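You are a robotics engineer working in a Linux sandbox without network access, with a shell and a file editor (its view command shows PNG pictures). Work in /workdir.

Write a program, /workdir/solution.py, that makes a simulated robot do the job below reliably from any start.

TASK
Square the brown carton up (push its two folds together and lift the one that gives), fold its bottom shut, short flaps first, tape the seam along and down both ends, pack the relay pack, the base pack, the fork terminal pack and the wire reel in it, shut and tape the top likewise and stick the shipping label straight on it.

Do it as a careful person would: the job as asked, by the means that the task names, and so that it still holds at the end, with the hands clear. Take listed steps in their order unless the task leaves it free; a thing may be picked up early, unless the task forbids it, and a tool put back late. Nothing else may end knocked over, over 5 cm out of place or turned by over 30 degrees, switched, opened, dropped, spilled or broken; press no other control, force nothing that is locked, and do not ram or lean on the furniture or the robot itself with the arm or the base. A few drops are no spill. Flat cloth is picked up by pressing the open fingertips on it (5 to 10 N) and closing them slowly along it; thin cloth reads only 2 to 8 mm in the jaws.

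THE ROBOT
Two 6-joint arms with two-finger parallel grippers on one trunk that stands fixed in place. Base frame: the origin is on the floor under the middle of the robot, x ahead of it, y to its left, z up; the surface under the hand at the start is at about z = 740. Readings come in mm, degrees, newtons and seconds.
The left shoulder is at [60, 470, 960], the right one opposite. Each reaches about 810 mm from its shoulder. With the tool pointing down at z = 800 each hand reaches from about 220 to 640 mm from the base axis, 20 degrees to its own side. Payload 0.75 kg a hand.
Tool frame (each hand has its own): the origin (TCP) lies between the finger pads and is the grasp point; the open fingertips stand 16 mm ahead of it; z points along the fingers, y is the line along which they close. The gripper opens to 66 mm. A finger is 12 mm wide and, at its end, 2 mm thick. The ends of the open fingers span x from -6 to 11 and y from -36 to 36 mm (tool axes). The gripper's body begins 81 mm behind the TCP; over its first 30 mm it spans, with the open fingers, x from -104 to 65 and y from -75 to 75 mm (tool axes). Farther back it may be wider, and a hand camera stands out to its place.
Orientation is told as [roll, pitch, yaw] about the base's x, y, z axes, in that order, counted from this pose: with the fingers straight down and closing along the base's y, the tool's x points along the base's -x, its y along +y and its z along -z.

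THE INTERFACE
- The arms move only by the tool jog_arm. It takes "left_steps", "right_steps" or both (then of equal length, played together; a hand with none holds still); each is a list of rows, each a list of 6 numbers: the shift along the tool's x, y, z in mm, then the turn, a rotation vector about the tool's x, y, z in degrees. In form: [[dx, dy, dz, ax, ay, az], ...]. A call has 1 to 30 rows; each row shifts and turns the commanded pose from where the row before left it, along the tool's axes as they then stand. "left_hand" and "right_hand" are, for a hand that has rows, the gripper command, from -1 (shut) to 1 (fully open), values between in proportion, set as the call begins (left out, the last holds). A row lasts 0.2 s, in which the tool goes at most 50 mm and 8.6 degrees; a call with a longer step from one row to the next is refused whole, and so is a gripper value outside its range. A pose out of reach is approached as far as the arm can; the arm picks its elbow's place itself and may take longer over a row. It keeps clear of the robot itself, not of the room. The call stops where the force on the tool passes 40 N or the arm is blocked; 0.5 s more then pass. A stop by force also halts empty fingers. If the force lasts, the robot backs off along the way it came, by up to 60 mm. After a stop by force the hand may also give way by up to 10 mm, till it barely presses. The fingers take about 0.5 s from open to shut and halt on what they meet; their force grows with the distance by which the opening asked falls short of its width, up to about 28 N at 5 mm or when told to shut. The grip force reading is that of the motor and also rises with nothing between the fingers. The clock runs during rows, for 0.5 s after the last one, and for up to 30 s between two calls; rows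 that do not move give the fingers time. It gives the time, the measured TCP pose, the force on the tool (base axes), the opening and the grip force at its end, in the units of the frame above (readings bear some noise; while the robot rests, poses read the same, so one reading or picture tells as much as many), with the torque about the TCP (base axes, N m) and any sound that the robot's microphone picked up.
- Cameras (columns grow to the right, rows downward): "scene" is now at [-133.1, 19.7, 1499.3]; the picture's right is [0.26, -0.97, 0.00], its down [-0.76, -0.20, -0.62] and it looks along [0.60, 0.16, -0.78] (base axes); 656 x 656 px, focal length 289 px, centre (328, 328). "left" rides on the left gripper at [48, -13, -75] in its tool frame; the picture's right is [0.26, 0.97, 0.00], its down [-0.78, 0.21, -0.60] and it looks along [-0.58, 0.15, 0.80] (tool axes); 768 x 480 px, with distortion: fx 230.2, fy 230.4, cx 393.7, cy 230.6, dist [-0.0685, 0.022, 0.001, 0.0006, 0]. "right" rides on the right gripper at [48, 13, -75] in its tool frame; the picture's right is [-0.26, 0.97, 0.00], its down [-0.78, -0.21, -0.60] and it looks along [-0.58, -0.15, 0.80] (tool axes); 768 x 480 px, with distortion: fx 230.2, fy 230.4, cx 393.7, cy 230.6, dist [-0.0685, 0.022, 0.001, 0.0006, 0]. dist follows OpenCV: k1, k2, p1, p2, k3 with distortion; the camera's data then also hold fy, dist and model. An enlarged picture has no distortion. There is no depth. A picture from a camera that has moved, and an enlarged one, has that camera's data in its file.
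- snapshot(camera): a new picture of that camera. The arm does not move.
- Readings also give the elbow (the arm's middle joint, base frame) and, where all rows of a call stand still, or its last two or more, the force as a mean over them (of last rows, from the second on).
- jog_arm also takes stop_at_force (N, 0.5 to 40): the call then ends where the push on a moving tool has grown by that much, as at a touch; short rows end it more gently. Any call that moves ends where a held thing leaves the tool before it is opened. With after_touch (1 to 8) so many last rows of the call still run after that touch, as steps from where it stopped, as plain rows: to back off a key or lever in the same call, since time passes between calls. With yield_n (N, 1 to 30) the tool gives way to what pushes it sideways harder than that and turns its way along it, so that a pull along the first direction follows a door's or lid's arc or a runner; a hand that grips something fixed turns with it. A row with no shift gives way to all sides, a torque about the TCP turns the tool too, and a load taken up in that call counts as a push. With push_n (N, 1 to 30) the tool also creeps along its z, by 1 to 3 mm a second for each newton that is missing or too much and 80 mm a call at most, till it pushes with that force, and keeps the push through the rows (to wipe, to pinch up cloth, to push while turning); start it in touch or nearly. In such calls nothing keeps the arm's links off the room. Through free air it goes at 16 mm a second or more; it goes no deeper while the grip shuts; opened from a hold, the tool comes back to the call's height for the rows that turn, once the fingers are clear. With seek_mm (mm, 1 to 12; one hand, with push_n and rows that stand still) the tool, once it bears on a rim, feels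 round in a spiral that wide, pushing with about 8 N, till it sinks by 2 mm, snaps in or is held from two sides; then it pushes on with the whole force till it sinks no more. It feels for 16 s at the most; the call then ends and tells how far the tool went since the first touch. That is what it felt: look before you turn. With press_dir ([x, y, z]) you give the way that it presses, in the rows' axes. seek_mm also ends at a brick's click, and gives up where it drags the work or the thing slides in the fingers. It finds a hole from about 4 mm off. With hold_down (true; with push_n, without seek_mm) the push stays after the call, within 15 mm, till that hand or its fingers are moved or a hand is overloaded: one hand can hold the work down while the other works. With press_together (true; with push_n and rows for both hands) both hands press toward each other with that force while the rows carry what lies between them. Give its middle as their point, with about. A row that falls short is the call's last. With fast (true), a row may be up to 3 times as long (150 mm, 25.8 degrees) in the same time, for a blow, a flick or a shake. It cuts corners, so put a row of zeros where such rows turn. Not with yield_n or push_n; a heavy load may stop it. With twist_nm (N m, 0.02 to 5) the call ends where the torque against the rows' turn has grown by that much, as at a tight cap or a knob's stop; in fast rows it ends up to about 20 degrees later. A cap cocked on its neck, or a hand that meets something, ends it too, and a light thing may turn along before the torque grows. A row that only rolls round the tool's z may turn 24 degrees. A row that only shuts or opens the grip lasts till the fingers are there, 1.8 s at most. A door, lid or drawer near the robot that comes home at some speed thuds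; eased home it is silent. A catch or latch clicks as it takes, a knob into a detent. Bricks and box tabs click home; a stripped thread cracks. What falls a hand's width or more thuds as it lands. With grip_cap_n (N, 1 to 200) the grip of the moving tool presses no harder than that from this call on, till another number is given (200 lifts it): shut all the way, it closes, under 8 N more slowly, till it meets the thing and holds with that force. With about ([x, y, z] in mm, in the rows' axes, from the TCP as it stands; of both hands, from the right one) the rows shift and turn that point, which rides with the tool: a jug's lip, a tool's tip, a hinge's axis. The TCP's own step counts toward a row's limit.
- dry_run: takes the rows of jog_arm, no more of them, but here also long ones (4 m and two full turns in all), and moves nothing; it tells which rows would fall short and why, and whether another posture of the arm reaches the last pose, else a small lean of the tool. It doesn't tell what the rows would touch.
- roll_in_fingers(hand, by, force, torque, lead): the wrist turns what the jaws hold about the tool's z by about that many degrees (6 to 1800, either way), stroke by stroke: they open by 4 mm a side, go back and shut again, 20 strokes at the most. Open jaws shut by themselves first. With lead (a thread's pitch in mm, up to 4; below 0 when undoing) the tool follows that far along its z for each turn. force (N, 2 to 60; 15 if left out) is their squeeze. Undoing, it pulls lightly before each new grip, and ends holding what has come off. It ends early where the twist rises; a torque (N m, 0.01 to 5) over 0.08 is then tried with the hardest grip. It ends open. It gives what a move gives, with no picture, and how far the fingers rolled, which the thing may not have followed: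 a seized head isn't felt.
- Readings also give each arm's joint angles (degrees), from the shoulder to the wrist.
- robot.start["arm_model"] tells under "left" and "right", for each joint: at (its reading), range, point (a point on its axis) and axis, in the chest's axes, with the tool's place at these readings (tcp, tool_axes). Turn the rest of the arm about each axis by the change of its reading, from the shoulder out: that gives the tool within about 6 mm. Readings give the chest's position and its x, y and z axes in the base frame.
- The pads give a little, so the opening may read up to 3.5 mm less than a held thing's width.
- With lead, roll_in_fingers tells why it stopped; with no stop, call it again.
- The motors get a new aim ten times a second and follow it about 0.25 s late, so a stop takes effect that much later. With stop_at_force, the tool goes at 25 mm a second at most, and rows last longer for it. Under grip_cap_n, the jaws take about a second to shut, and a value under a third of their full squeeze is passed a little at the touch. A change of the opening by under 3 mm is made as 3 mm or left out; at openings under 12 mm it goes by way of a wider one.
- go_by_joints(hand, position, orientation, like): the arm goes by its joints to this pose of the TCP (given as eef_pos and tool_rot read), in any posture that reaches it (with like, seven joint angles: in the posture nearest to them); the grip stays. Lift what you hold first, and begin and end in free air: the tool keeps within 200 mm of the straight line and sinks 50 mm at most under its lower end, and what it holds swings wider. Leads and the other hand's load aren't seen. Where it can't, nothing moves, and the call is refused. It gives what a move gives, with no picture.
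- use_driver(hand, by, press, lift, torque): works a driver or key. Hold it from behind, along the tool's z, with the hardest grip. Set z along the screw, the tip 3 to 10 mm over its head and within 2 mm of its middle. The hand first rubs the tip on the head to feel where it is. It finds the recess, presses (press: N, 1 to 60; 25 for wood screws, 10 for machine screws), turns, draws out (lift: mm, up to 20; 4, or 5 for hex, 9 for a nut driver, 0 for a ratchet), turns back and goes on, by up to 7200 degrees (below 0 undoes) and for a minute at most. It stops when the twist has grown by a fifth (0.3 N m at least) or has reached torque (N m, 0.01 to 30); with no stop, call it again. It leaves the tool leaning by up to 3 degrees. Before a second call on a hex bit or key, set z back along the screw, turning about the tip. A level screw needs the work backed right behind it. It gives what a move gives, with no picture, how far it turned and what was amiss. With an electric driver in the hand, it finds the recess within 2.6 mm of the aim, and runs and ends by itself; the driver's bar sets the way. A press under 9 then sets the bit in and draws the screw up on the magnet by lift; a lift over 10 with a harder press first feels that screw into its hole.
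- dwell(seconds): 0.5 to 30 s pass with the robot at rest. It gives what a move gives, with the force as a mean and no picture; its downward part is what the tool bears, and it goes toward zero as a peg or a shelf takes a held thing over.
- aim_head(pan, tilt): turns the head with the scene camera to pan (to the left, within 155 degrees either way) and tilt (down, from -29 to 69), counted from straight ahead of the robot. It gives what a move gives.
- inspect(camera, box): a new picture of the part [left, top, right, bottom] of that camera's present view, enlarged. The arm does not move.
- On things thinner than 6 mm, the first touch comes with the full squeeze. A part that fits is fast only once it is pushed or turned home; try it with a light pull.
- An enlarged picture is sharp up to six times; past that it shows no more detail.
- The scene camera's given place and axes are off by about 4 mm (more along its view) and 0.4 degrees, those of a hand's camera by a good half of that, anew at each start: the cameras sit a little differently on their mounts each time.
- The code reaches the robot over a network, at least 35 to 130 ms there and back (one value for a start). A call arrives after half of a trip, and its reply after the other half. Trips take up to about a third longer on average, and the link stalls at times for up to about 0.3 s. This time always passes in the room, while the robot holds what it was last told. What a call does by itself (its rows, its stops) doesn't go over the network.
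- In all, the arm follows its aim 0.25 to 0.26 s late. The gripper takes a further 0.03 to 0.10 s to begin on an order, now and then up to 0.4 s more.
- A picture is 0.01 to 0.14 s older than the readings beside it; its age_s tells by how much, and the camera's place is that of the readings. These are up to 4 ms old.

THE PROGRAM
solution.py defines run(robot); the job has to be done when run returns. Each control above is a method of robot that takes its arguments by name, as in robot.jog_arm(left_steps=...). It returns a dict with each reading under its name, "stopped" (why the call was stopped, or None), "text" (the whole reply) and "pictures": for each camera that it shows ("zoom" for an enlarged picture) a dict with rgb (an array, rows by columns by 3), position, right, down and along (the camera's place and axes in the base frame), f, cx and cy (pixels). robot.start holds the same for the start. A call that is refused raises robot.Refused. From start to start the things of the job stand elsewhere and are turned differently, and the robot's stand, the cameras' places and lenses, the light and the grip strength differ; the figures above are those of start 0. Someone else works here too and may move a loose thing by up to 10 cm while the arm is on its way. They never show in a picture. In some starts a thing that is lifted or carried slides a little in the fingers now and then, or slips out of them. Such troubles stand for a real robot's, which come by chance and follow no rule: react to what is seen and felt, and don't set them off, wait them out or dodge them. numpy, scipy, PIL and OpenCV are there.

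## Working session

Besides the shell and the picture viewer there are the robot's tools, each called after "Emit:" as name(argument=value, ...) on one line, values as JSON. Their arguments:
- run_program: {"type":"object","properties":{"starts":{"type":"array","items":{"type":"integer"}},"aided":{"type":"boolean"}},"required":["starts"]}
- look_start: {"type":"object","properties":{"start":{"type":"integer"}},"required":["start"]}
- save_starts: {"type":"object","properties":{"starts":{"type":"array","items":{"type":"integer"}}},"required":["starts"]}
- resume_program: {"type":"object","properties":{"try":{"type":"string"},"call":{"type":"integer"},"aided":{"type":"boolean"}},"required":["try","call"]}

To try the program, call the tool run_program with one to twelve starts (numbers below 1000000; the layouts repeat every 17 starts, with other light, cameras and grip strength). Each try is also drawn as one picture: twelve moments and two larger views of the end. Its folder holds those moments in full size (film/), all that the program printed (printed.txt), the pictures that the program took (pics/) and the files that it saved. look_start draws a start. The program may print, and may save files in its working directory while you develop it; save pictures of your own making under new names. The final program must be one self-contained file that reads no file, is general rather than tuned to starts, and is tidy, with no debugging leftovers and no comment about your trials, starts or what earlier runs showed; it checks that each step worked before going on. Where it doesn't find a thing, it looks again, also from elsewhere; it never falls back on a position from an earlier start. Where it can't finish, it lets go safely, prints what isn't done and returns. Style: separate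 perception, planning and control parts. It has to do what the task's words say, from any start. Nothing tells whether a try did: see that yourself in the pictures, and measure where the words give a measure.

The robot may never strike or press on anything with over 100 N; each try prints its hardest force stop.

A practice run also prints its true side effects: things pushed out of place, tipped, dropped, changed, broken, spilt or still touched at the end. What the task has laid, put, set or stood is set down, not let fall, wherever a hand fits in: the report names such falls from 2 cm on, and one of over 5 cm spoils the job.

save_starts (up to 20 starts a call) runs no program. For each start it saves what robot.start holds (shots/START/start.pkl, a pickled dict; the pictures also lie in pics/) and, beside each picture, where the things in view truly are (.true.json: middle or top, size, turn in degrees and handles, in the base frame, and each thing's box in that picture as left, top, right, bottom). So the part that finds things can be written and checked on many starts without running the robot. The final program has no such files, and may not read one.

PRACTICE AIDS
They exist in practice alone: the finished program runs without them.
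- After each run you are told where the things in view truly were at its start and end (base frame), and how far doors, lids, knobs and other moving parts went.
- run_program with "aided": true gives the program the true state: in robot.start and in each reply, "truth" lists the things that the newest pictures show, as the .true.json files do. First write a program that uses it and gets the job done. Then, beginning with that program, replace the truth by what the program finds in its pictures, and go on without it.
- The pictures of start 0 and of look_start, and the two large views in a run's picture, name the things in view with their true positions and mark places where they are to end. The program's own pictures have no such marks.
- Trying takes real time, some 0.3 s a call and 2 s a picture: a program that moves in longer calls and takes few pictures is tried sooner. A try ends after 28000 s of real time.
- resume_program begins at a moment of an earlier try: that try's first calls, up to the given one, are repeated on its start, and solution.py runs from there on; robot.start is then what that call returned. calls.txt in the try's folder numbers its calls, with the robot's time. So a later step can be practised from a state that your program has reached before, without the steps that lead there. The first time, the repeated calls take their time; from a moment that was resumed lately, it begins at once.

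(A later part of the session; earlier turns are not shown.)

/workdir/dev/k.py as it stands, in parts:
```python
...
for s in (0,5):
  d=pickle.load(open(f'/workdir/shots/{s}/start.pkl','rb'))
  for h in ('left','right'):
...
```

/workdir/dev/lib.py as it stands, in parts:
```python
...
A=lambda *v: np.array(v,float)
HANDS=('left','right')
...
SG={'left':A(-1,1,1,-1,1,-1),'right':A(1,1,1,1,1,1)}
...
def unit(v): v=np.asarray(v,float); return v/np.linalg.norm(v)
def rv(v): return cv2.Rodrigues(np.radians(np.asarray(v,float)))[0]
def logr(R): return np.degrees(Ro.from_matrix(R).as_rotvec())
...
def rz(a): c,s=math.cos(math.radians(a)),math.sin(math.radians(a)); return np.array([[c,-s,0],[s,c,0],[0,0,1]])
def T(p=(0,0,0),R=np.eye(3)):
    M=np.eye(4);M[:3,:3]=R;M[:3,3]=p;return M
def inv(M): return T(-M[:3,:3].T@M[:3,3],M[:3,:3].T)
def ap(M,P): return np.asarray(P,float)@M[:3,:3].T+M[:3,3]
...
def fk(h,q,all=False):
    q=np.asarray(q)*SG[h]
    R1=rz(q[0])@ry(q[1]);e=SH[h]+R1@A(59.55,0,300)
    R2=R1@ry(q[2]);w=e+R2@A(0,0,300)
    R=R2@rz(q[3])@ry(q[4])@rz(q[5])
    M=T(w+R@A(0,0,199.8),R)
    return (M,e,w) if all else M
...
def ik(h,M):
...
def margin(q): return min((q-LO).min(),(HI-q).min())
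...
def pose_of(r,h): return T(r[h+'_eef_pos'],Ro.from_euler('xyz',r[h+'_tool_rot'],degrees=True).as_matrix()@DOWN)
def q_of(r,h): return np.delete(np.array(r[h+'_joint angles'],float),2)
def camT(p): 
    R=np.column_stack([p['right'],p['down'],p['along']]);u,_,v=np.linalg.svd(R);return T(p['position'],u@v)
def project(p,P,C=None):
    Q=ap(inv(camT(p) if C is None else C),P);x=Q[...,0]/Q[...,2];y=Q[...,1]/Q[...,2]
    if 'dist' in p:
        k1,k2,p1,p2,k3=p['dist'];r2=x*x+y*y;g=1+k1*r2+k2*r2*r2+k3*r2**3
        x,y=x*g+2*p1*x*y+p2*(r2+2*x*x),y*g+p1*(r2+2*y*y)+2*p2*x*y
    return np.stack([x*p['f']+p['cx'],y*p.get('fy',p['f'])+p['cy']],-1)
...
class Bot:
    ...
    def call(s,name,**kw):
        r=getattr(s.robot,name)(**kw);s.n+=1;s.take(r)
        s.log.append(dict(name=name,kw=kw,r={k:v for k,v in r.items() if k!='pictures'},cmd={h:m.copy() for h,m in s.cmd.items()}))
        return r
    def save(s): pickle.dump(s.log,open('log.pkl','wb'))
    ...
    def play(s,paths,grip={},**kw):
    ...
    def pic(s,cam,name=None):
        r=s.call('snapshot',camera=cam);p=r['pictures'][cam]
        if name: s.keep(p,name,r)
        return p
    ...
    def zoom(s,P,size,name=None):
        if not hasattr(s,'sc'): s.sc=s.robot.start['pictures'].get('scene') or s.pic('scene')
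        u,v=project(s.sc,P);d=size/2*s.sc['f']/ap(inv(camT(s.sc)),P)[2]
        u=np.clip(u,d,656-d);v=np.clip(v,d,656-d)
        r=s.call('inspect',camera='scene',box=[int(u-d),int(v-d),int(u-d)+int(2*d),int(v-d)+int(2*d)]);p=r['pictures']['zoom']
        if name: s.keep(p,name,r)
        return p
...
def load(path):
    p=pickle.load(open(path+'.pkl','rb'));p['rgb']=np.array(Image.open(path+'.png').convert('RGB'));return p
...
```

View /workdir/v/a.png

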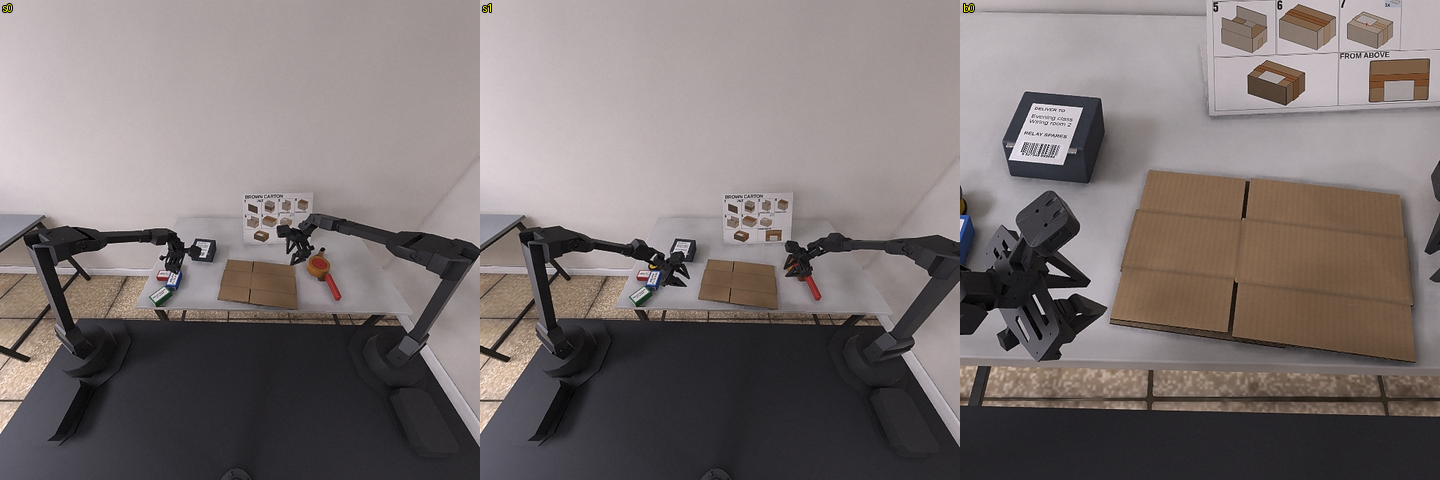

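```bash
cd /workdir; cat >> dev/lib.py <<'EOF'
def _cam(s):
    R=np.column_stack([(.26*s,.97,0),(-.78,.21*s,-.6),(-.58,.15*s,.8)]);u,_,v=np.linalg.svd(R);return T((48,-13*s,-75),u@v)
CAM={'left':_cam(1),'right':_cam(-1)}
HANDPTS=np.array([(0,36,16),(0,-36,16),(35,75,-81),(35,-75,-81),(-35,75,-81),(-35,-75,-81),(-104,22,-90),(-104,-22,-90),(-104,22,-135),(-104,-22,-135),(65,0,-81),(0,0,-240)],float)
def best_q(h,M,near):
    qs=[q for q in ik(h,M) if margin(q)>2]
    return min(qs,key=lambda q:np.abs(q-near).max()) if qs else None
def jpath(h,q0,q1,v=35,w=8):
    n=1
    while True:
        P=[fk(h,q0+(q1-q0)*i/n) for i in range(n+1)]
        D=[inv(a)@b for a,b in zip(P,P[1:])]
        k=max(max(np.linalg.norm(d[:3,3])/v,np.linalg.norm(logr(d[:3,:3]))/w) for d in D)
        k=max(k,np.abs(q1-q0).max()/n/12)
        if k<=1: return P[1:]
        n=max(n+1,int(n*k))
EOF
cat > solution.py <<'EOF'
import sys; sys.path.insert(0,'/workdir/dev')
from lib import *
def run(robot):
    b=Bot(robot);rng=np.random.default_rng(int(abs(robot.start['left_eef_pos'][0])*10))
    try:
        t=b.truth['brown carton inside'];R=rz(t['yaw']+90);C=T(A(*t['top'][:2],740)+R@A(44.5,0,0),R)
        park={'left':A(0,-15,100,0,90,0),'right':A(0,-15,100,0,90,0)}
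        b.play({h:jpath(h,b.q(h),park[h]) for h in HANDS})
        b.pic('scene','s0');b.zoom(ap(C,(0,-75,0)),520,'z0')
        for h in HANDS:
            q=park[h];n=0
            while n<26:
                q1=rng.uniform((0,-25,40,-130,-90,-170),(75,55,140,130,120,170));M,e,w=fk(h,q1,True)
                if M[0,3]<250 or M[0,3]>620 or M[2,3]>1100 or M[2,2]>.1: continue
                P=ap(inv(M@CAM[h]),ap(C,(0,-75,0)))
                if P[2]<150 or abs(P[0]/P[2])>.4 or not -.55<P[1]/P[2]<-.1: continue
                path=jpath(h,q,q1)
                pts=np.concatenate([ap(m,HANDPTS) for m in path])
                if pts[:,2].min()<870 or pts[:,0].max()>700 or ((pts[:,0]<260)&(pts[:,2]<920)).any() or (pts[:,1]*SG[h][0]>330).any(): continue
                b.play({h:path});q=q1
                if np.abs(b.q(h)-q1).max()>3: print(h,n,q1,b.q(h));q=b.q(h)
                b.pic(h,f'{h[0]}{n:02d}');n+=1
            b.play({h:jpath(h,q,np.r_[q[0],park[h][1:]]+A(0,0,-30,0,0,0))+jpath(h,np.r_[q[0],park[h][1:]]+A(0,0,-30,0,0,0),park[h])})
        print(time.time()-b.t0)
    finally: b.save()
EOF
cat > dev/t.py <<'EOF'
from lib import *
o=[]
for s in range(17):
    p=pickle.load(open(f'/workdir/shots/{s}/start.pkl','rb'))['pictures']['scene']
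    y,x=np.meshgrid(np.arange(750,-1050,-3.),np.arange(900,90,-3.))
    uv=project(p,np.stack([x,y,x*0+740],-1)).astype(np.float32)
    im=cv2.remap(p['rgb'],uv[...,0],uv[...,1],cv2.INTER_LINEAR)
    for k in range(100,900,100): cv2.line(im,(0,(900-k)//3),(600,(900-k)//3),(0,255,255) if k%200==0 else (0,140,140),1) if k<600 else 0
    for k in range(-800,800,200): cv2.line(im,((750-k)//3,0),((750-k)//3,270),(0,255,255) if k==0 else (0,140,140),1)
    cv2.putText(im,str(s),(5,20),0,.7,(255,0,0),2);o.append(im)
o.append(o[0]*0)
Image.fromarray(np.vstack([np.hstack(o[i:i+3]) for i in range(0,18,3)])).save('/workdir/v/a.png')
EOF
cd dev; python3 t.py
```

```text
(no output)
```

View /workdir/v/a.png

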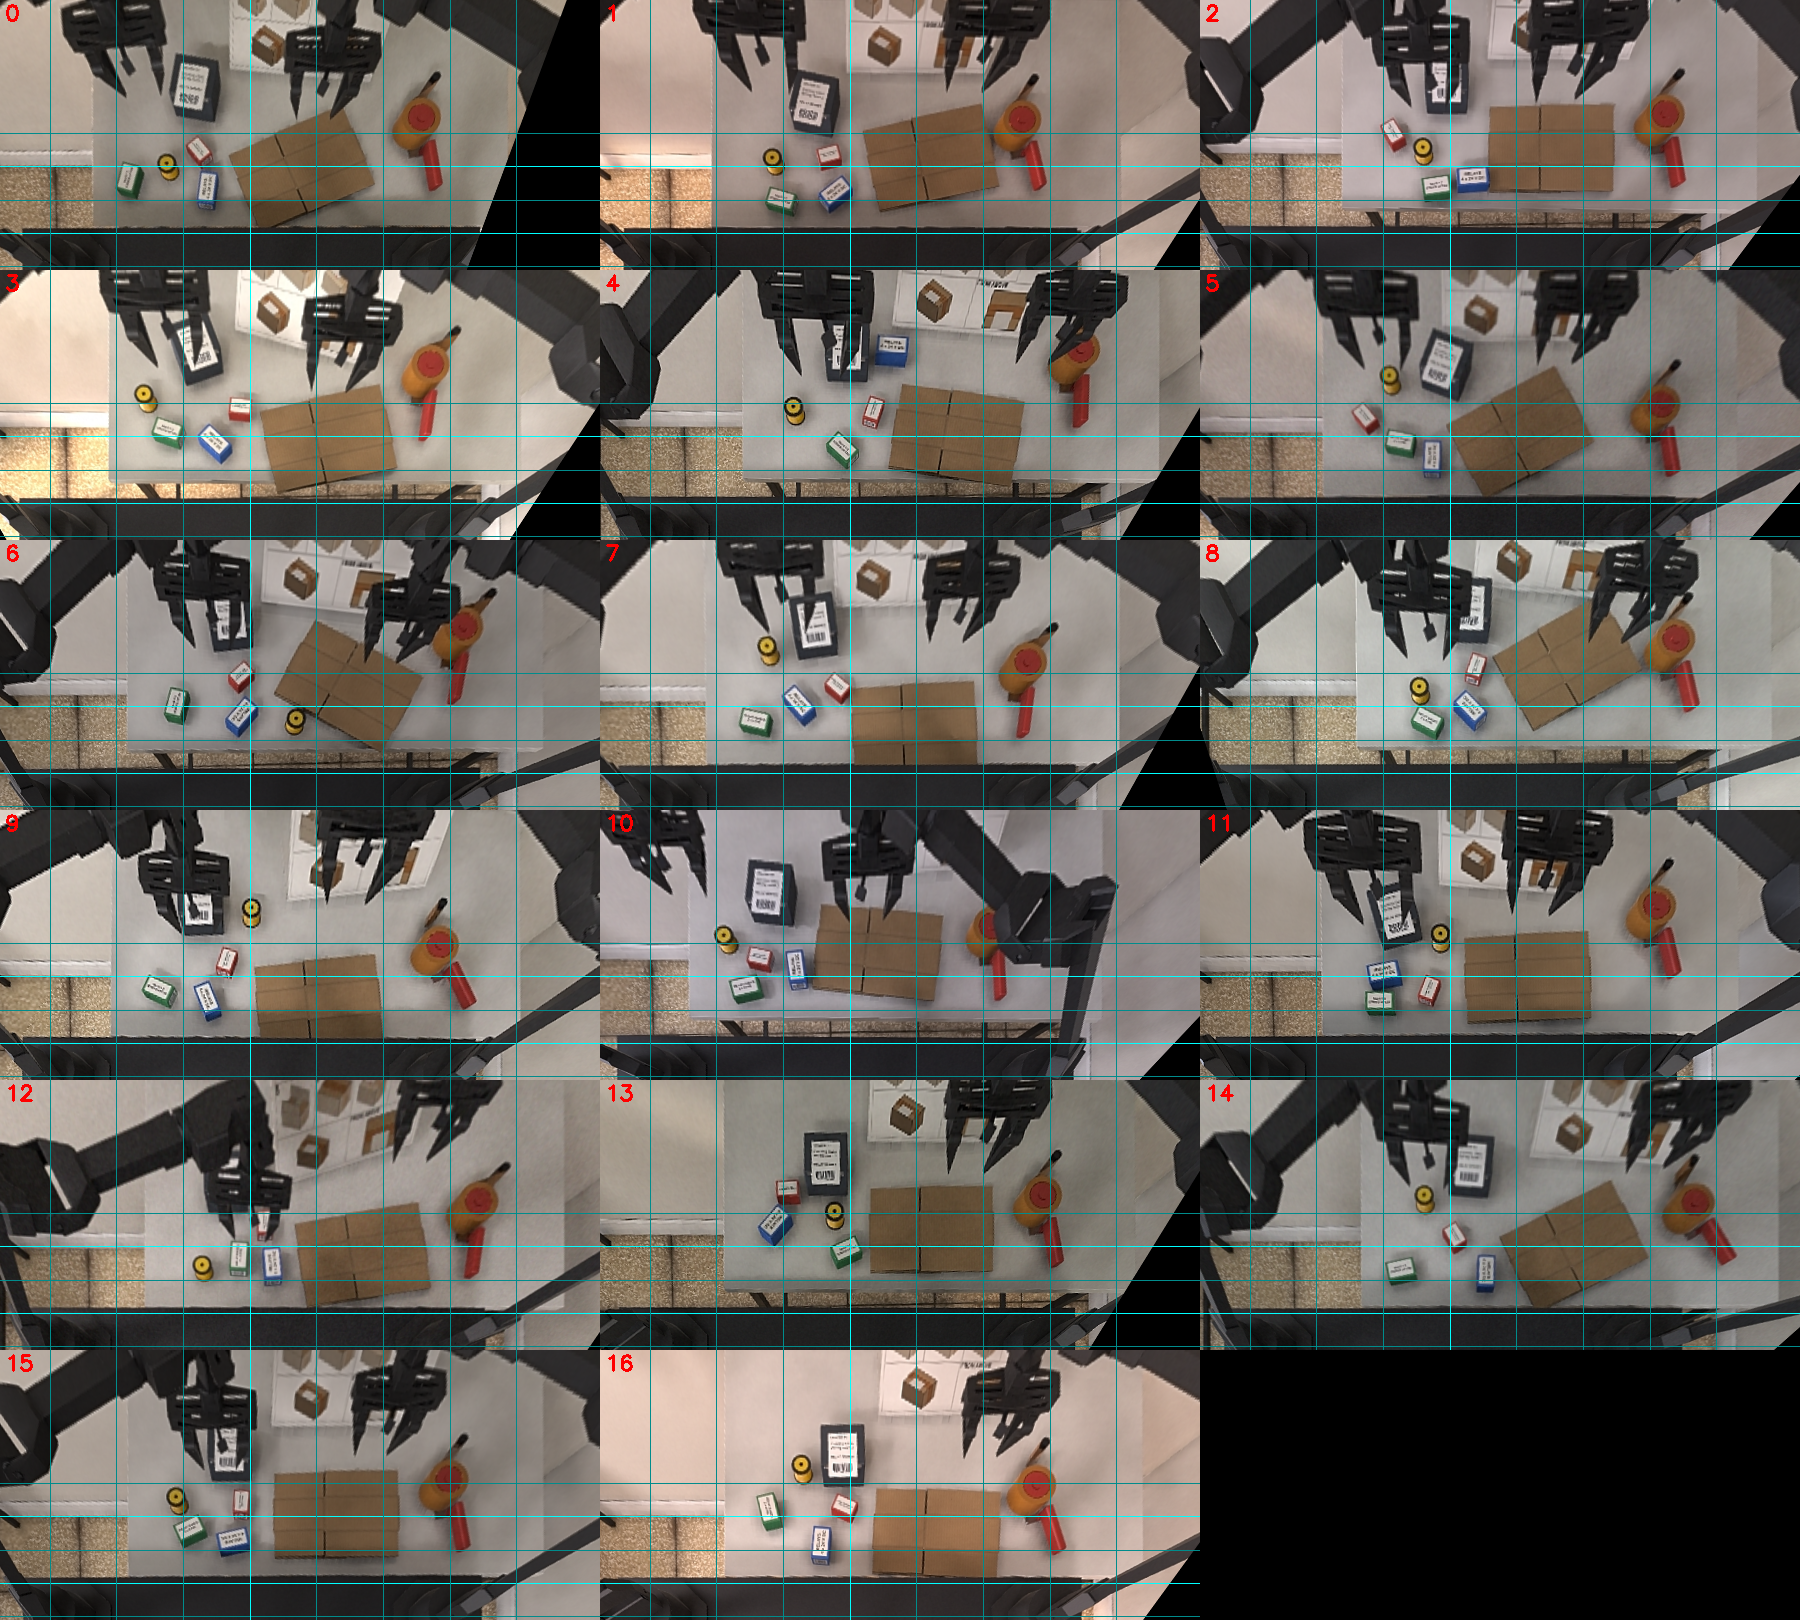

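Emit:
run_program(starts=[10,3], aided=true)

```text
start 10: the program crashed; ended at 146 s after 61 calls; force stops 0; side effects: none; picture: runs/007_start10/film.png
truly, at the start (base frame, mm): brown carton middle [475.0, -16.0, 742.0], turned -96.0 degrees; relay pack middle [403.0, 147.0, 759.0], turned -83.0 degrees; brown carton inside top [430.0, -11.0, 818.0], turned -96.0 degrees; base pack middle [348.0, 294.0, 757.0], turned -166.0 degrees; fork terminal pack middle [436.0, 254.0, 755.0], turned -13.0 degrees; wire reel middle [490.0, 353.0, 758.0], turned 61.0 degrees; shipping label middle [575.0, 216.0, 815.0], turned -96.0 degrees; brown carton front bottom flap middle [386.0, -6.0, 742.0], turned to 0.0 degrees (shut 90.0, open 0.0); brown carton left bottom flap middle [394.0, 28.0, 748.0], turned to 0.0 degrees (shut 90.0, open 0.0); brown carton back bottom flap middle [371.0, -156.0, 751.0], turned to 0.0 degrees (shut 90.0, open 0.0); brown carton left wall middle [479.0, 19.0, 748.0], turned to 2.0 degrees (shut 90.0, open 0.0); brown carton back wall middle [459.0, -165.0, 751.0], turned to 178.0 degrees (shut 90.0, open 0.0); label feeder middle [601.0, 214.0, 777.0], turned -96.0 degrees; brown carton left top flap middle [563.0, 10.0, 748.0], turned to 0.0 degrees (shut 90.0, open 0.0); brown carton front top flap middle [563.0, -25.0, 742.0], turned to 0.0 degrees (shut 90.0, open 0.0); brown carton back top flap middle [547.0, -174.0, 751.0], turned to 0.0 degrees (shut 90.0, open 0.0)
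truly, at the end (base frame, mm): brown carton middle [475.0, -16.0, 742.0], turned -96.0 degrees; relay pack middle [403.0, 147.0, 759.0], turned -83.0 degrees; brown carton inside top [430.0, -11.0, 818.0], turned -96.0 degrees; base pack middle [348.0, 294.0, 757.0], turned -166.0 degrees; fork terminal pack middle [436.0, 254.0, 755.0], turned -13.0 degrees; wire reel middle [490.0, 353.0, 758.0], turned 61.0 degrees; shipping label middle [575.0, 216.0, 815.0], turned -96.0 degrees; label feeder middle [601.0, 214.0, 777.0], turned -96.0 degrees; brown carton left bottom flap middle [394.0, 28.0, 748.0], turned to 0.0 degrees (shut 90.0, open 0.0); brown carton left wall middle [479.0, 19.0, 748.0], turned to 2.0 degrees (shut 90.0, open 0.0); brown carton front bottom flap middle [386.0, -6.0, 742.0], turned to 0.0 degrees (shut 90.0, open 0.0); brown carton left top flap middle [563.0, 10.0, 748.0], turned to 0.0 degrees (shut 90.0, open 0.0); red tape gun middle [472.0, -420.0, 769.0], turned 3.0 degrees; brown carton front top flap middle [563.0, -25.0, 742.0], turned to 0.0 degrees (shut 90.0, open 0.0); brown carton back bottom flap middle [371.0, -156.0, 751.0], turned to 0.0 degrees (shut 90.0, open 0.0); brown carton back wall middle [459.0, -165.0, 751.0], turned to 178.0 degrees (shut 90.0, open 0.0)
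truly, parts that move: brown carton front bottom flap turns from 90 (shut) to 0 (open) degrees: 0 at the start, 0 to 0 on the way, 0 at the end; brown carton left bottom flap turns from 90 (shut) to 0 (open) degrees: 0 at the start, 0 to 0 on the way, 0 at the end; brown carton back bottom flap turns from 90 (shut) to 0 (open) degrees: 0 at the start, 0 to 0 on the way, 0 at the end; brown carton left wall turns from 90 (shut) to 0 (open) degrees: 2 at the start, 2 to 2 on the way, 2 at the end; brown carton back wall turns from 90 (shut) to 0 (open) degrees: 178 at the start, 178 to 178 on the way, 178 at the end; brown carton left top flap turns from 90 (shut) to 0 (open) degrees: 0 at the start, 0 to 0 on the way, 0 at the end; brown carton front top flap turns from 90 (shut) to 0 (open) degrees: 0 at the start, 0 to 0 on the way, 0 at the end; brown carton back top flap turns from 90 (shut) to 0 (open) degrees: 0 at the start, 0 to 0 on the way, 0 at the end
left 5 [  48.4   13.4  118.5  -70.7   -4.7 -142.1] [  48.5   14.3  118.2  -67.5   -4.3 -145.8]
left 15 [ 59.1  -1.7 128.6 127.6   2.5 -28.8] [ 58.8  -1.8 128.2 116.2   2.  -18.2]
left 21 [ 57.5   1.6 128.3  80.    0.5 -71.6] [ 57.2   1.3 128.9  45.8   0.5 -38.7]
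left 24 [ 68.1  -4.5 120.5 -62.9  34.8 -48. ] [ 37.9  -3.9 124.5 -98.9  -1.4 -33.3]
Traceback (most recent call last):
  File "solution.py", line 20, in run
    b.play({h:path});q=q1
    ~~~~~~^^^^^^^^^^
  File "/workdir/dev/lib.py", line 108, in play
    r=s.call('jog_arm',**a)
  File "/workdir/dev/lib.py", line 86, in call
    r=getattr(s.robot,name)(**kw);s.n+=1;s.take(r)
Refused: row 1 steps farther than a row can; nothing moved

start 3: the program crashed; ended at 171 s after 61 calls; force stops 0; side effects: none; picture: runs/007_start3/film.png
truly, at the start (base frame, mm): brown carton middle [380.0, -163.0, 742.0], turned -78.0 degrees; relay pack middle [371.0, 99.0, 759.0], turned 137.0 degrees; brown carton inside top [336.0, -173.0, 818.0], turned -78.0 degrees; base pack middle [404.0, 235.0, 757.0], turned -19.0 degrees; fork terminal pack middle [476.0, 25.0, 755.0], turned -6.0 degrees; wire reel middle [504.0, 302.0, 758.0], turned -151.0 degrees; shipping label middle [600.0, 140.0, 815.0], turned -70.0 degrees; brown carton left bottom flap middle [289.0, -147.0, 748.0], turned to 0.0 degrees (shut 90.0, open 0.0); brown carton left wall middle [373.0, -129.0, 748.0], turned to 2.0 degrees (shut 90.0, open 0.0); brown carton front bottom flap middle [293.0, -182.0, 742.0], turned to 0.0 degrees (shut 90.0, open 0.0); brown carton left top flap middle [456.0, -111.0, 748.0], turned to 0.0 degrees (shut 90.0, open 0.0); brown carton front top flap middle [467.0, -145.0, 742.0], turned to 0.0 degrees (shut 90.0, open 0.0); brown carton back bottom flap middle [324.0, -328.0, 751.0], turned to 0.0 degrees (shut 90.0, open 0.0); brown carton back wall middle [411.0, -310.0, 751.0], turned to 178.0 degrees (shut 90.0, open 0.0); brown carton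 back top flap middle [498.0, -292.0, 751.0], turned to 0.0 degrees (shut 90.0, open 0.0); label feeder middle [624.0, 149.0, 777.0], turned -70.0 degrees
truly, at the end (base frame, mm): brown carton middle [380.0, -163.0, 742.0], turned -78.0 degrees; relay pack middle [371.0, 99.0, 759.0], turned 137.0 degrees; brown carton inside top [336.0, -173.0, 818.0], turned -78.0 degrees; base pack middle [404.0, 235.0, 757.0], turned -19.0 degrees; fork terminal pack middle [476.0, 25.0, 755.0], turned -6.0 degrees; wire reel middle [504.0, 302.0, 758.0], turned -151.0 degrees; shipping label middle [600.0, 140.0, 815.0], turned -70.0 degrees; label feeder middle [624.0, 149.0, 777.0], turned -70.0 degrees; brown carton back bottom flap middle [324.0, -328.0, 751.0], turned to 0.0 degrees (shut 90.0, open 0.0); brown carton back wall middle [411.0, -310.0, 751.0], turned to 178.0 degrees (shut 90.0, open 0.0); red tape gun middle [538.0, -515.0, 769.0], turned -8.0 degrees; brown carton back top flap middle [498.0, -292.0, 751.0], turned to 0.0 degrees (shut 90.0, open 0.0)
truly, parts that move: brown carton left bottom flap turns from 90 (shut) to 0 (open) degrees: 0 at the start, 0 to 0 on the way, 0 at the end; brown carton left wall turns from 90 (shut) to 0 (open) degrees: 2 at the start, 2 to 2 on the way, 2 at the end; brown carton front bottom flap turns from 90 (shut) to 0 (open) degrees: 0 at the start, 0 to 0 on the way, 0 at the end; brown carton left top flap turns from 90 (shut) to 0 (open) degrees: 0 at the start, 0 to 0 on the way, 0 at the end; brown carton front top flap turns from 90 (shut) to 0 (open) degrees: 0 at the start, 0 to 0 on the way, 0 at the end; brown carton back bottom flap turns from 90 (shut) to 0 (open) degrees: 0 at the start, 0 to 0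 on the way, 0 at the end; brown carton back wall turns from 90 (shut) to 0 (open) degrees: 178 at the start, 178 to 178 on the way, 178 at the end; brown carton back top flap turns from 90 (shut) to 0 (open) degrees: 0 at the start, 0 to 0 on the way, 0 at the end
left 21 [ 20.4 -11.  129.5  38.5  35.4 -90.7] [ 18.6  -5.7 122.4 -10.9  -0.7 -99.1]
Traceback (most recent call last):
  File "solution.py", line 20, in run
    b.play({h:path});q=q1
    ~~~~~~^^^^^^^^^^
  File "/workdir/dev/lib.py", line 108, in play
    r=s.call('jog_arm',**a)
  File "/workdir/dev/lib.py", line 86, in call
    r=getattr(s.robot,name)(**kw);s.n+=1;s.take(r)
Refused: row 1 steps farther than a row can; nothing moved
```

```bash
cd /workdir; cat > dev/fit0.py <<'EOF'
from lib import *
import glob,sys
from scipy.optimize import least_squares
from scipy.ndimage import map_coordinates, gaussian_filter1d
def chroma(rgb):
    f=cv2.GaussianBlur(rgb.astype(np.float32),(0,0),.7)+12
    return np.log(f[...,0]/f[...,2])
def flat_edges():
    # counter-clockwise seen from above: inside on the left
    S=[((-125,-256,9),(-50,-256,9)),((-50,-260,9),(50,-260,9)),((50,-256,9),(125,-256,9)),((125,-256,12),(125,-44,12)),((122,-36,11),(122,106,7)),((122,106,5),(50,106,5)),((50,110,5),(-50,110,5)),((-50,106,5),(-122,106,5)),((-125,106,3),(-125,-36,3)),((-125,-44,9),(-125,-256,9))]
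    P=[];D=[]
    for a,b in S:
        a,b=A(*a),A(*b);n=int(np.linalg.norm(b-a)/8)
        for t in (np.arange(n)+.5)/n: P.append(a+(b-a)*t);D.append(unit(b-a))
    return np.array(P),np.array(D)
def d6(x): return T(x[:3],rv(x[3:]))
def match(p,img,C,P,D,rad):
    uv=project(p,P,C);t=project(p,P+D,C)-uv;t/=np.linalg.norm(t,axis=1,keepdims=True);n=np.c_[-t[:,1],t[:,0]]
    s=np.arange(-rad-3,rad+3.1,.5);g=uv[:,None]+n[:,None]*s[None,:,None]
    v=map_coordinates(img,[g[...,1],g[...,0]],order=1,cval=np.nan)
    d=-gaussian_filter1d(v,2,axis=1,order=1)[:,6:-6];s=s[6:-6];d=np.nan_to_num(d)
    k=(np.minimum(d,.045)*np.exp(-.5*(s/rad)**2)+d*.2).argmax(1);ok=(d[np.arange(len(d)),k]>.02)&(ap(inv(C),P)[:,2]>30)
    k=np.clip(k,1,len(s)-2);i=np.arange(len(d));den=d[i,k-1]-2*d[i,k]+d[i,k+1]
    o=s[k]+.25*np.clip((d[i,k-1]-d[i,k+1])/np.minimum(den,-1e-6),-2,2)
    return ok,uv+n*o[:,None],n
def true_flat(tr):
    ref={'brown carton':(0,0),'brown carton left wall':(0,35),'brown carton back wall':(0,-150),'brown carton back bottom flap':(-88.5,-150),'brown carton back top flap':(88.5,-150),'brown carton front bottom flap':(-88.5,0),'brown carton front top flap':(88.5,0),'brown carton left bottom flap':(-85,35),'brown carton left top flap':(85,35)}
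    a=np.array([ref[t['name']] for t in tr if t['name'] in ref]);b=np.array([t['centre'][:2] for t in tr if t['name'] in ref])
    x=least_squares(lambda x:(a@rz(x[2])[:2,:2].T+x[:2]-b).ravel(),[400,0,0]).x
    return T((x[0],x[1],740),rz(x[2]))
if __name__=='__main__':
  for run in sys.argv[1:]:
    F=true_flat(load(run+'/s0')['truth']);P,D=flat_edges();P=ap(F,P);D=D@F[:3,:3].T
    out=[];ims=[]
    for f in sorted(glob.glob(run+'/[lr]??.png')):
        p=load(f[:-4]);h='left' if f[-7]=='l' else 'right';img=chroma(p['rgb']);C0=camT(p);x=np.zeros(6)
        for rad in (30,30,20,12,6,3,3):
            ok,uv,n=match(p,img,C0@d6(x),P,D,rad)
            fn=lambda x:np.r_[((project(p,P[ok],C0@d6(x))-uv[ok])*n[ok]).sum(1),x[:3]/10*rad/10]
            r=least_squares(fn,x,loss='cauchy',f_scale=rad/4);x=r.x
        M=pose_of(p['r'],h);Mt=C0@d6(x)@inv(C0)@M
        good=(abs(r.fun)<1).sum()
        print(f[-7:-4],good,q_of(p['r'],h),Mt[:3,3]-M[:3,3],logr(M[:3,:3].T@Mt[:3,:3]))
        out.append(dict(h=h,p={k:v for k,v in p.items() if k!='rgb'},P=P[ok],uv=uv[ok],n=n[ok],good=good,Mt=Mt))
        im=p['rgb'].copy()
        for C,c in ((C0,(255,0,0)),(C0@d6(x),(0,255,0))):
            for u in project(p,P,C): cv2.circle(im,tuple(np.clip(u,-999,999).round().astype(int)),1,c,-1)
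        ims.append(im[:320,140:620])
    pickle.dump(out,open(run+'/fit.pkl','wb'))
    Image.fromarray(np.vstack([np.hstack(ims[i:i+3]) for i in (0,3)])).save('/workdir/v/a.png')
EOF
cd dev; python3 fit0.py ../runs/007_start10 ../runs/007_start3
```

```text
l00 137 [ 38.5 -11.6 131.6  53.5  29.3 -67.7] [-21.5 -23.6  -2.2] [-3.9  0.1 -2.8]
l01 121 [ 18.3  50.7  43.   59.5 101.1  50.7] [-19.   -0.4  -6.2] [ 3.2 -3.5 -3.7]
l02 136 [  68.8    5.3  106.4  -69.9   38.4 -137.6] [ -7.4 -16.8   1.3] [ 5.  -3.8 -2.2]
l03 102 [ 41.2   2.3 120.8  42.5  38.1 -31.4] [-16.6 -22.5  -1.8] [-3.1 -1.6 -3.8]
l04 136 [  65.1   26.    80.3  -39.3   52.2 -146. ] [ -4.1 -13.    1.3] [ 5.1 -2.4 -4.3]
l05 93 [  48.5   14.3  118.2  -67.5   -4.3 -145.8] [ -7.4 -12.2   2.3] [ 3.9 -3.5 -3.1]
l06 131 [  0.9  -1.1 113.   59.7  83.3 -33.9] [-36.8 -15.1  -4.3] [-2.1 -4.1 -2.7]
l07 123 [  61.6   40.3   43.1   -9.2   72.1 -159.3] [  4.3 -11.   -0.9] [ 4.5 -0.8 -5.4]
l08 96 [ 61.6  21.9  66.1  -3.   72.5 122.4] [  2.1 -20.3   2.2] [ 0.6 -4.1 -5.7]
l09 114 [ 37.8  12.8 121.6  99.4  25.7 -44.9] [-14.6 -17.1   0. ] [-1.1 -3.9 -2.4]
l10 116 [  15.4   -0.1  123.3   43.4   39.9 -139.9] [-36.7 -14.4   0.9] [-0.6  3.  -4.1]
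l11 111 [   6.8   15.6  107.    45.9   55.3 -141.4] [-36.8  -7.9   2.9] [-1.   2.6 -4.3]
l12 138 [   9.9    6.4  105.9 -122.6  -74.1  107.6] [-28.1 -12.4  -2.7] [-5.6 -1.7 -3.1]
l13 136 [ 71.  -12.3 131.2 100.1 -30.7 158.9] [-16.7 -28.1   1.1] [ 1.5  4.  -2. ]
l14 130 [ 49.4  -2.1 128.4  11.   14.8  22.7] [-16.1 -21.6   1.5] [-3.6 -1.9 -3.6]
l15 128 [ 58.8  -1.8 128.2 116.2   2.  -18.2] [-10.  -23.9   0.6] [ 1.2 -4.1 -2.1]
l16 143 [ 44.6  -1.8 115.6  20.4  16.5 130.7] [-17.7 -13.7  -1.9] [ 4.2 -3.  -2.6]
l17 148 [  55.7  -12.9  111.8  -19.8   50.5 -140.4] [-20.5 -20.2   1.6] [ 5.1  0.2 -4.4]
l18 133 [ 45.6   8.8 102.6  48.4  37.8  16.7] [ -7.9 -16.4  -2.7] [-1.4 -4.3 -2.9]
l19 129 [ 37.5 -23.3 138.1  84.7  27.7   3.2] [-21.6 -24.4  -1.6] [ 0.4 -4.8 -1.3]
l20 140 [  46.5  -17.5  138.1 -102.2   -7.4  -68.1] [-18.5 -21.4   0.6] [ 6.   1.  -2.2]
l21 136 [ 57.2   1.3 128.9  45.8   0.5 -38.7] [-12.6 -24.5  -0.9] [-3.9 -0.4 -2.5]
l22 129 [ 21.7  -1.8 116.9  50.   60.5  11.2] [-25.  -17.9  -1.1] [-0.3 -4.1 -3.8]
l23 90 [   2.1   -3.6  127.8 -115.4  -44.9  -40.3] [ 10.8 -15.5  14.2] [ 5.3 -3.6 -9.4]
l24 133 [ 37.9  -3.9 124.5 -98.9  -1.4 -33.3] [-22.5 -10.4   0.1] [ 3.7  4.3 -2. ]
l00 122 [ 70.2   8.3 109.9  72.8  -5.  123.7] [ 1.3  0.6 -0.8] [-0.2 -0.6 -2.4]
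l01 120 [70.6 21.6 80.6  6.5 21.9 85.4] [ 2.2  1.2 -1.5] [-0.9 -0.3 -2.5]
l02 145 [   4.9  -11.7  133.1 -100.4  -76.9 -162.8] [-0.5 -3.5  0.6] [-0.5 -0.7 -2.8]
l03 117 [ 14.2  47.9  56.4  49.7  75.6 -86.7] [-16.9 -17.  -16.5] [-0.7 -1.1 -3.7]
l04 117 [ 59.9   8.4  92.2  33.6  30.9 150.5] [ 1.   1.6 -2.7] [-0.3 -0.5 -2.5]
l05 127 [ 68.3   8.3 106.  119.7 -13.  121. ] [ 0.8 -0.5 -1. ] [-0.  -0.2 -2.4]
l06 135 [  15.1   35.4   52.3   42.    74.  -169.2] [-14.7  -3.2  -7.2] [-0.5  0.5 -3. ]
l07 126 [ 57.1   6.7 110.3  55.8  28.2  95.1] [ 1.3 -0.2 -0.3] [-0.5 -0.6 -2.6]
l08 119 [  9.6  40.   58.8  44.6  71.8 159.3] [-20.  -10.  -10.7] [-0.4  0.7 -3.2]
l09 133 [  64.6   29.6   60.3  -25.4   56.4 -141.4] [-2.3  1.8 -3.2] [ 0.1 -0.  -2.6]
l10 136 [ 26.4 -19.5 138.9  93.6  32.6 128.3] [-4.  -4.  -1.1] [ 0.1 -0.1 -2.5]
l11 125 [  41.3   21.9   97.  -113.3  -51.6 -160. ] [ 1.7 -1.2 -1.3] [-0.6 -0.4 -2.7]
l12 138 [  6.4  33.3  63.8  72.   76.8 138.6] [-15.3  -3.3  -8.3] [-0.1  0.7 -2.5]
l13 127 [ 48.4  23.7  63.9   5.9  83.2 -95.7] [-4.6 -3.4 -0.4] [-0.   0.7 -2.7]
l14 136 [ 39.3  11.6  83.5  42.4  50.6 144.6] [-5.3  0.8 -3.4] [ 0.1 -0.1 -2.5]
l15 136 [  69.    11.   115.2 -117.5   13.2  -11.5] [ 2.7 -0.2 -0.1] [ 0.1 -0.2 -2.4]
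l16 107 [ 70.7  27.7  74.4 -14.1  52.4 -87.4] [ 4.2  1.5 -0.2] [ 0.2 -0.2 -2.4]
l17 135 [ 42.3  -2.7 122.4  75.   46.6 -56.1] [ 1.  -2.7  0.1] [-0.6  0.4 -2.6]
l18 140 [  21.7  -19.5  137.5 -123.7  -48.7   26.9] [-3.  -3.5  2.5] [-0.1  0.5 -2.9]
l19 109 [  48.3   28.2   99.3 -105.6  -49.3 -156. ] [ 2.5 -0.7  0.7] [-0.7 -0.5 -2.7]
l20 109 [  15.4    4.8  105.6 -109.2  -87.6 -140.7] [-3.3 -4.1 -3.6] [-0.1 -0.7 -2.5]
l21 143 [ 18.6  -5.7 122.4 -10.9  -0.7 -99.1] [-9.5 -9.5 -9.8] [ 0.   0.3 -2.9]
```

View /workdir/v/a.png

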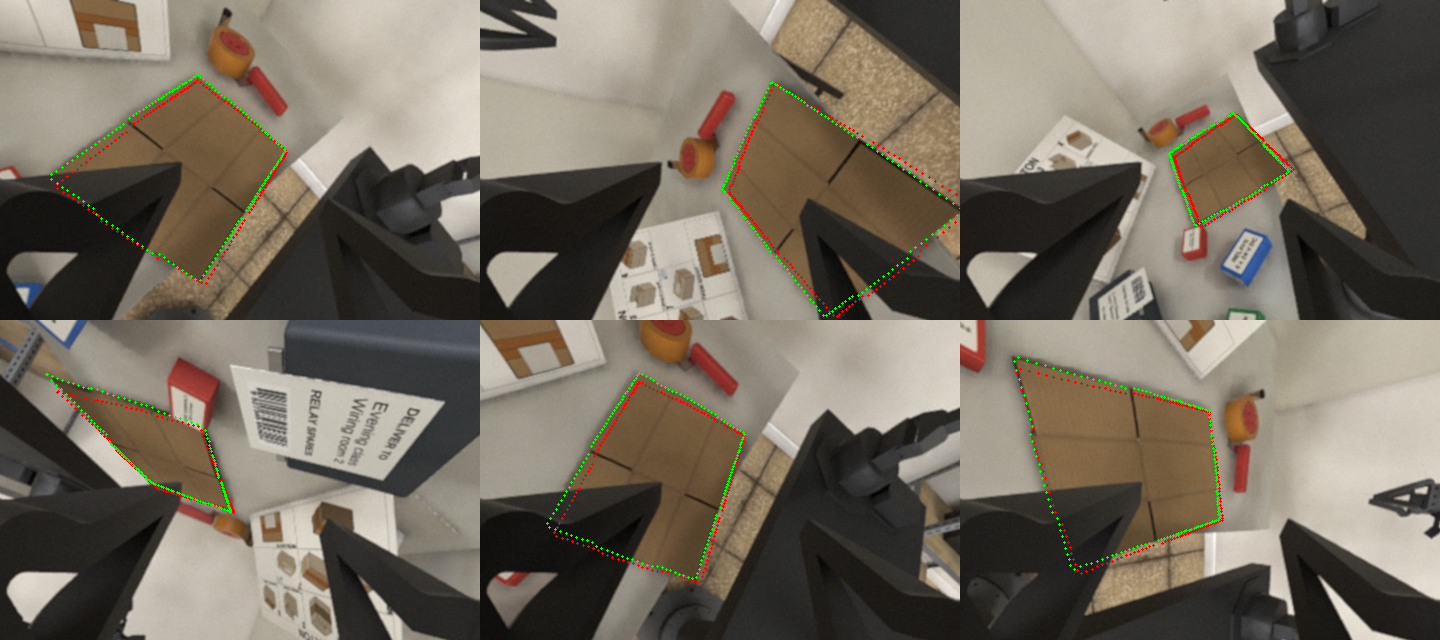

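```bash
cd /workdir; cat > dev/fit1.py <<'EOF'
from fit0 import *
def jac(h,q):
    q=q*SG[h];R0=rz(q[0]);R1=R0@ry(q[1]);e=SH[h]+R1@A(59.55,0,300);R2=R1@ry(q[2]);w=e+R2@A(0,0,300);R3=R2@rz(q[3]);R4=R3@ry(q[4])
    return [SH[h],SH[h],e,w,w,w],np.array([Z,R0[:,1],R0[:,1],R2[:,2],R3[:,1],R4[:,2]])*SG[h][:,None]
def grav(h,q):
    M,e,w=fk(h,q,True);o,a=jac(h,q)
    ms=[(1,.79,SH[h]*.3+e*.7),(2,.32,e*.65+w*.35),(3,.41,e*.16+w*.84),(4,.11,w+M[:3,2]*46),(5,.6,ap(M,(-8,0,-90)))]
    return np.array([sum(np.cross(p-o[j],(0,0,-9.81e-3*m))@a[j] for k,m,p in ms if k>=j) for j in range(6)])
if __name__=='__main__':
 np.set_printoptions(precision=2)
 for run in sys.argv[1:]:
  D=[d for d in pickle.load(open(run+'/fit.pkl','rb')) if d['good']>95];F=true_flat(load(run+'/s0')['truth'])
  for d in D:
    r=d['p']['r'];h=d['h'];d['M']=pose_of(r,h);d['q']=q_of(r,h);d['g']=grav(h,d['q']);d['cam']=inv(d['M'])@camT(d['p']);d['L']=ap(inv(F),d['P'])
  print(np.mean([d['cam'] for d in D],0)[:3].round(4).tolist(), np.abs([fk(h,d['q'])[:3,3]-d['M'][:3,3] for d in D]).max(0))
  def model(x,d):
    q=d['q']+x[:6]+x[6:12]*d['g']+x[12:18]*np.tanh(d['g']/.02)+x[34:40]*np.sin(np.radians(d['q']))+x[40:46]*np.cos(np.radians(d['q']))
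    return T(SH[h])@d6(x[28:34])@T(-SH[h])@fk(h,q)
  def res(x,split=False):
    o=[]
    for d in D:
        P=ap(F,(d['L']-(0,-75,0))*(1+x[24]/125,1+x[25]/185,1)+(0,-75,0));p=dict(d['p']);p['f']*=1+x[27]/100;p['fy']*=1+x[27]/100
        o.append(((project(p,P,model(x,d)@d['cam']@d6(x[18:24]))-d['uv'])*d['n']).sum(1)+x[26])
    return o if split else np.concatenate(o)
  base=list(range(6))+list(range(18,28))
  for name,idx in [('off',base),('+flex',base+list(range(7,12))),('+lash',base+list(range(7,18))),('+base',base+list(range(7,18))+list(range(28,34))),('+ecc',base+list(range(7,18))+list(range(34,46)))]:
    def full(y): x=np.zeros(46);x[idx]=y;return x
    r=least_squares(lambda y:np.r_[res(full(y)),y*.3],np.zeros(len(idx)));r=least_squares(lambda y:np.r_[res(full(y)),y*.3],r.x,loss='cauchy',f_scale=.7);x=full(r.x)
    print(name,round(r.cost),np.median(abs(r.fun)).round(3),'off',x[:6],'flex',x[7:12],'lash',x[13:18],'cam',x[18:24],'dims',x[24:28],x[28:] if len(idx)>27 else '')
EOF
cd dev; time python3 fit1.py ../runs/007_start10 ../runs/007_start3
```

```text
[[0.2546, -0.7762, -0.5768, 47.6517], [0.967, 0.2042, 0.1521, -12.5801], [-0.0002, -0.5965, 0.8026, -74.8293]] [0.57 0.57 0.63]
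off 1537 1.699 off [-0.61 -0.49 -0.17 -0.91  0.78 -1.06] flex [0. 0. 0. 0. 0.] lash [0. 0. 0. 0. 0.] cam [  1.81 -17.74  11.75  -2.65   1.08  -3.48] dims [-12.11  -7.25   5.93  -3.95] 
+flex 1394 1.503 off [-0.82 -1.39  4.3  -0.48  0.93  0.45] flex [-0.07 -0.99  1.47  0.34 -9.19] lash [0. 0. 0. 0. 0.] cam [  3.23 -14.89   1.99  -2.39   0.43  -2.72] dims [-1.7   5.52  2.1  -1.87] 
+lash 1354 1.329 off [-0.87 -0.93  2.16 -0.46  0.94 -0.48] flex [-0.03 -0.96  0.46  0.45 15.47] lash [-0.93  2.19  0.51 -0.06 -1.08] cam [  1.76 -14.41   3.76  -2.32   1.1   -3.6 ] dims [-3.22  3.73  3.02 -2.48] 
+base 282 0.288 off [-1.19 -0.28  0.17 -1.37  0.73  0.48] flex [ 0.03 -0.04 -0.02  0.14  1.78] lash [-0.28  0.17  0.13  0.04  0.04] cam [-1.35  3.35 -4.19 -0.1   0.11 -0.32] dims [ 3.12  3.86 -1.01  0.41] [-47.9  -51.46   1.62   0.5   -0.16   4.6    0.     0.     0.     0.     0.     0.     0.     0.     0.     0.     0.     0.  ]
+ecc 1142 0.903 off [-5.27 -0.4   0.59 -0.76  0.88  4.25] flex [ 1.19 -1.55  1.3   1.59 66.74] lash [-13.46   9.14  -0.14  -0.42  -1.73] cam [ -0.6  -10.42  16.08  -1.25  -1.16   0.07] dims [-0.91 12.32  3.   -2.14] [ 0.    0.    0.    0.    0.    0.    4.58 -3.94  0.01 -0.76  0.22  0.19  1.39  1.51 -1.71  0.7  -0.15 -0.95]
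[[0.2563, -0.7761, -0.5762, 47.5391], [0.9666, 0.2056, 0.153, -12.649], [-0.0003, -0.5961, 0.8029, -75.0849]] [0.79 0.41 0.76]
off 300 0.351 off [-0.18 -0.45  0.54 -0.03  0.16  0.32] flex [0. 0. 0. 0. 0.] lash [0. 0. 0. 0. 0.] cam [-2.7  -0.05  0.9  -0.36  1.57 -1.55] dims [-0.09  0.85  0.74 -0.51] 
+flex 284 0.345 off [-0.18 -0.75  0.92 -0.05  0.16  2.78] flex [ 0.03 -0.08  0.03  0.02 -2.03] lash [0. 0. 0. 0. 0.] cam [-0.94 -0.03  0.17 -0.35  0.14  0.41] dims [ 0.21  1.35  0.72 -0.42] 
+lash 268 0.335 off [-0.15 -0.41  0.4  -0.11  0.15  3.22] flex [ 0.04 -0.04  0.02 -0.33 -0.21] lash [-0.41  0.4  -0.03  0.11 -0.01] cam [-0.59  0.6  -1.28 -0.29 -0.11  0.71] dims [ 0.74  2.15  0.53 -0.23] 
+base 240 0.301 off [-0.11  0.15  0.18 -0.11  0.15  3.6 ] flex [-0.02 -0.08  0.14 -0.24  6.59] lash [ 0.15  0.18 -0.04  0.09 -0.24] cam [-0.24  0.43 -2.42 -0.25 -0.34  1.  ] dims [ 2.55  3.54 -0.02  0.01] [-4.52  1.41  6.24  0.3  -0.45  0.11  0.    0.    0.    0.    0.    0.    0.    0.    0.    0.    0.    0.  ]
+ecc 247 0.285 off [-0.07 -0.48  0.63 -0.14  0.13  4.35] flex [ 0.05 -0.22 -0.06 -0.21  0.28] lash [-0.48  0.63 -0.04  0.09 -0.05] cam [ 0.25  1.41 -2.39 -0.23 -0.8   1.63] dims [ 0.5   1.78  0.52 -0.07] [ 0.    0.    0.    0.    0.    0.   -0.09 -0.41 -0.07 -0.1  -0.04 -0.02  0.08  0.56  0.3   0.01  0.05 -0.2 ]
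real	0m21.500s
user	0m40.707s
sys	0m0.188s
```

```bash
cd /workdir/dev; python3 -c "
from fit0 import *
for r in ('10','3'):
    tr=load('../runs/007_start'+r+'/s0')['truth'];F=true_flat(tr);print(F[:3,3],logr(F[:3,:3]),[(t['name'],t.get('centre')) for t in tr if 'carton' in t['name']])
"
```

```text
[475. -16. 740.] [0. 0. 0.] [('brown carton', [475.0, -16.0, 742.0]), ('brown carton inside', None)]
[ 380.2 -163.1  740. ] [ 0.   0.  11.8] [('brown carton', [380.0, -163.0, 742.0]), ('brown carton inside', None), ('brown carton back bottom flap', [324.0, -328.0, 751.0]), ('brown carton back wall', [411.0, -310.0, 751.0]), ('brown carton back top flap', [498.0, -292.0, 751.0])]
```

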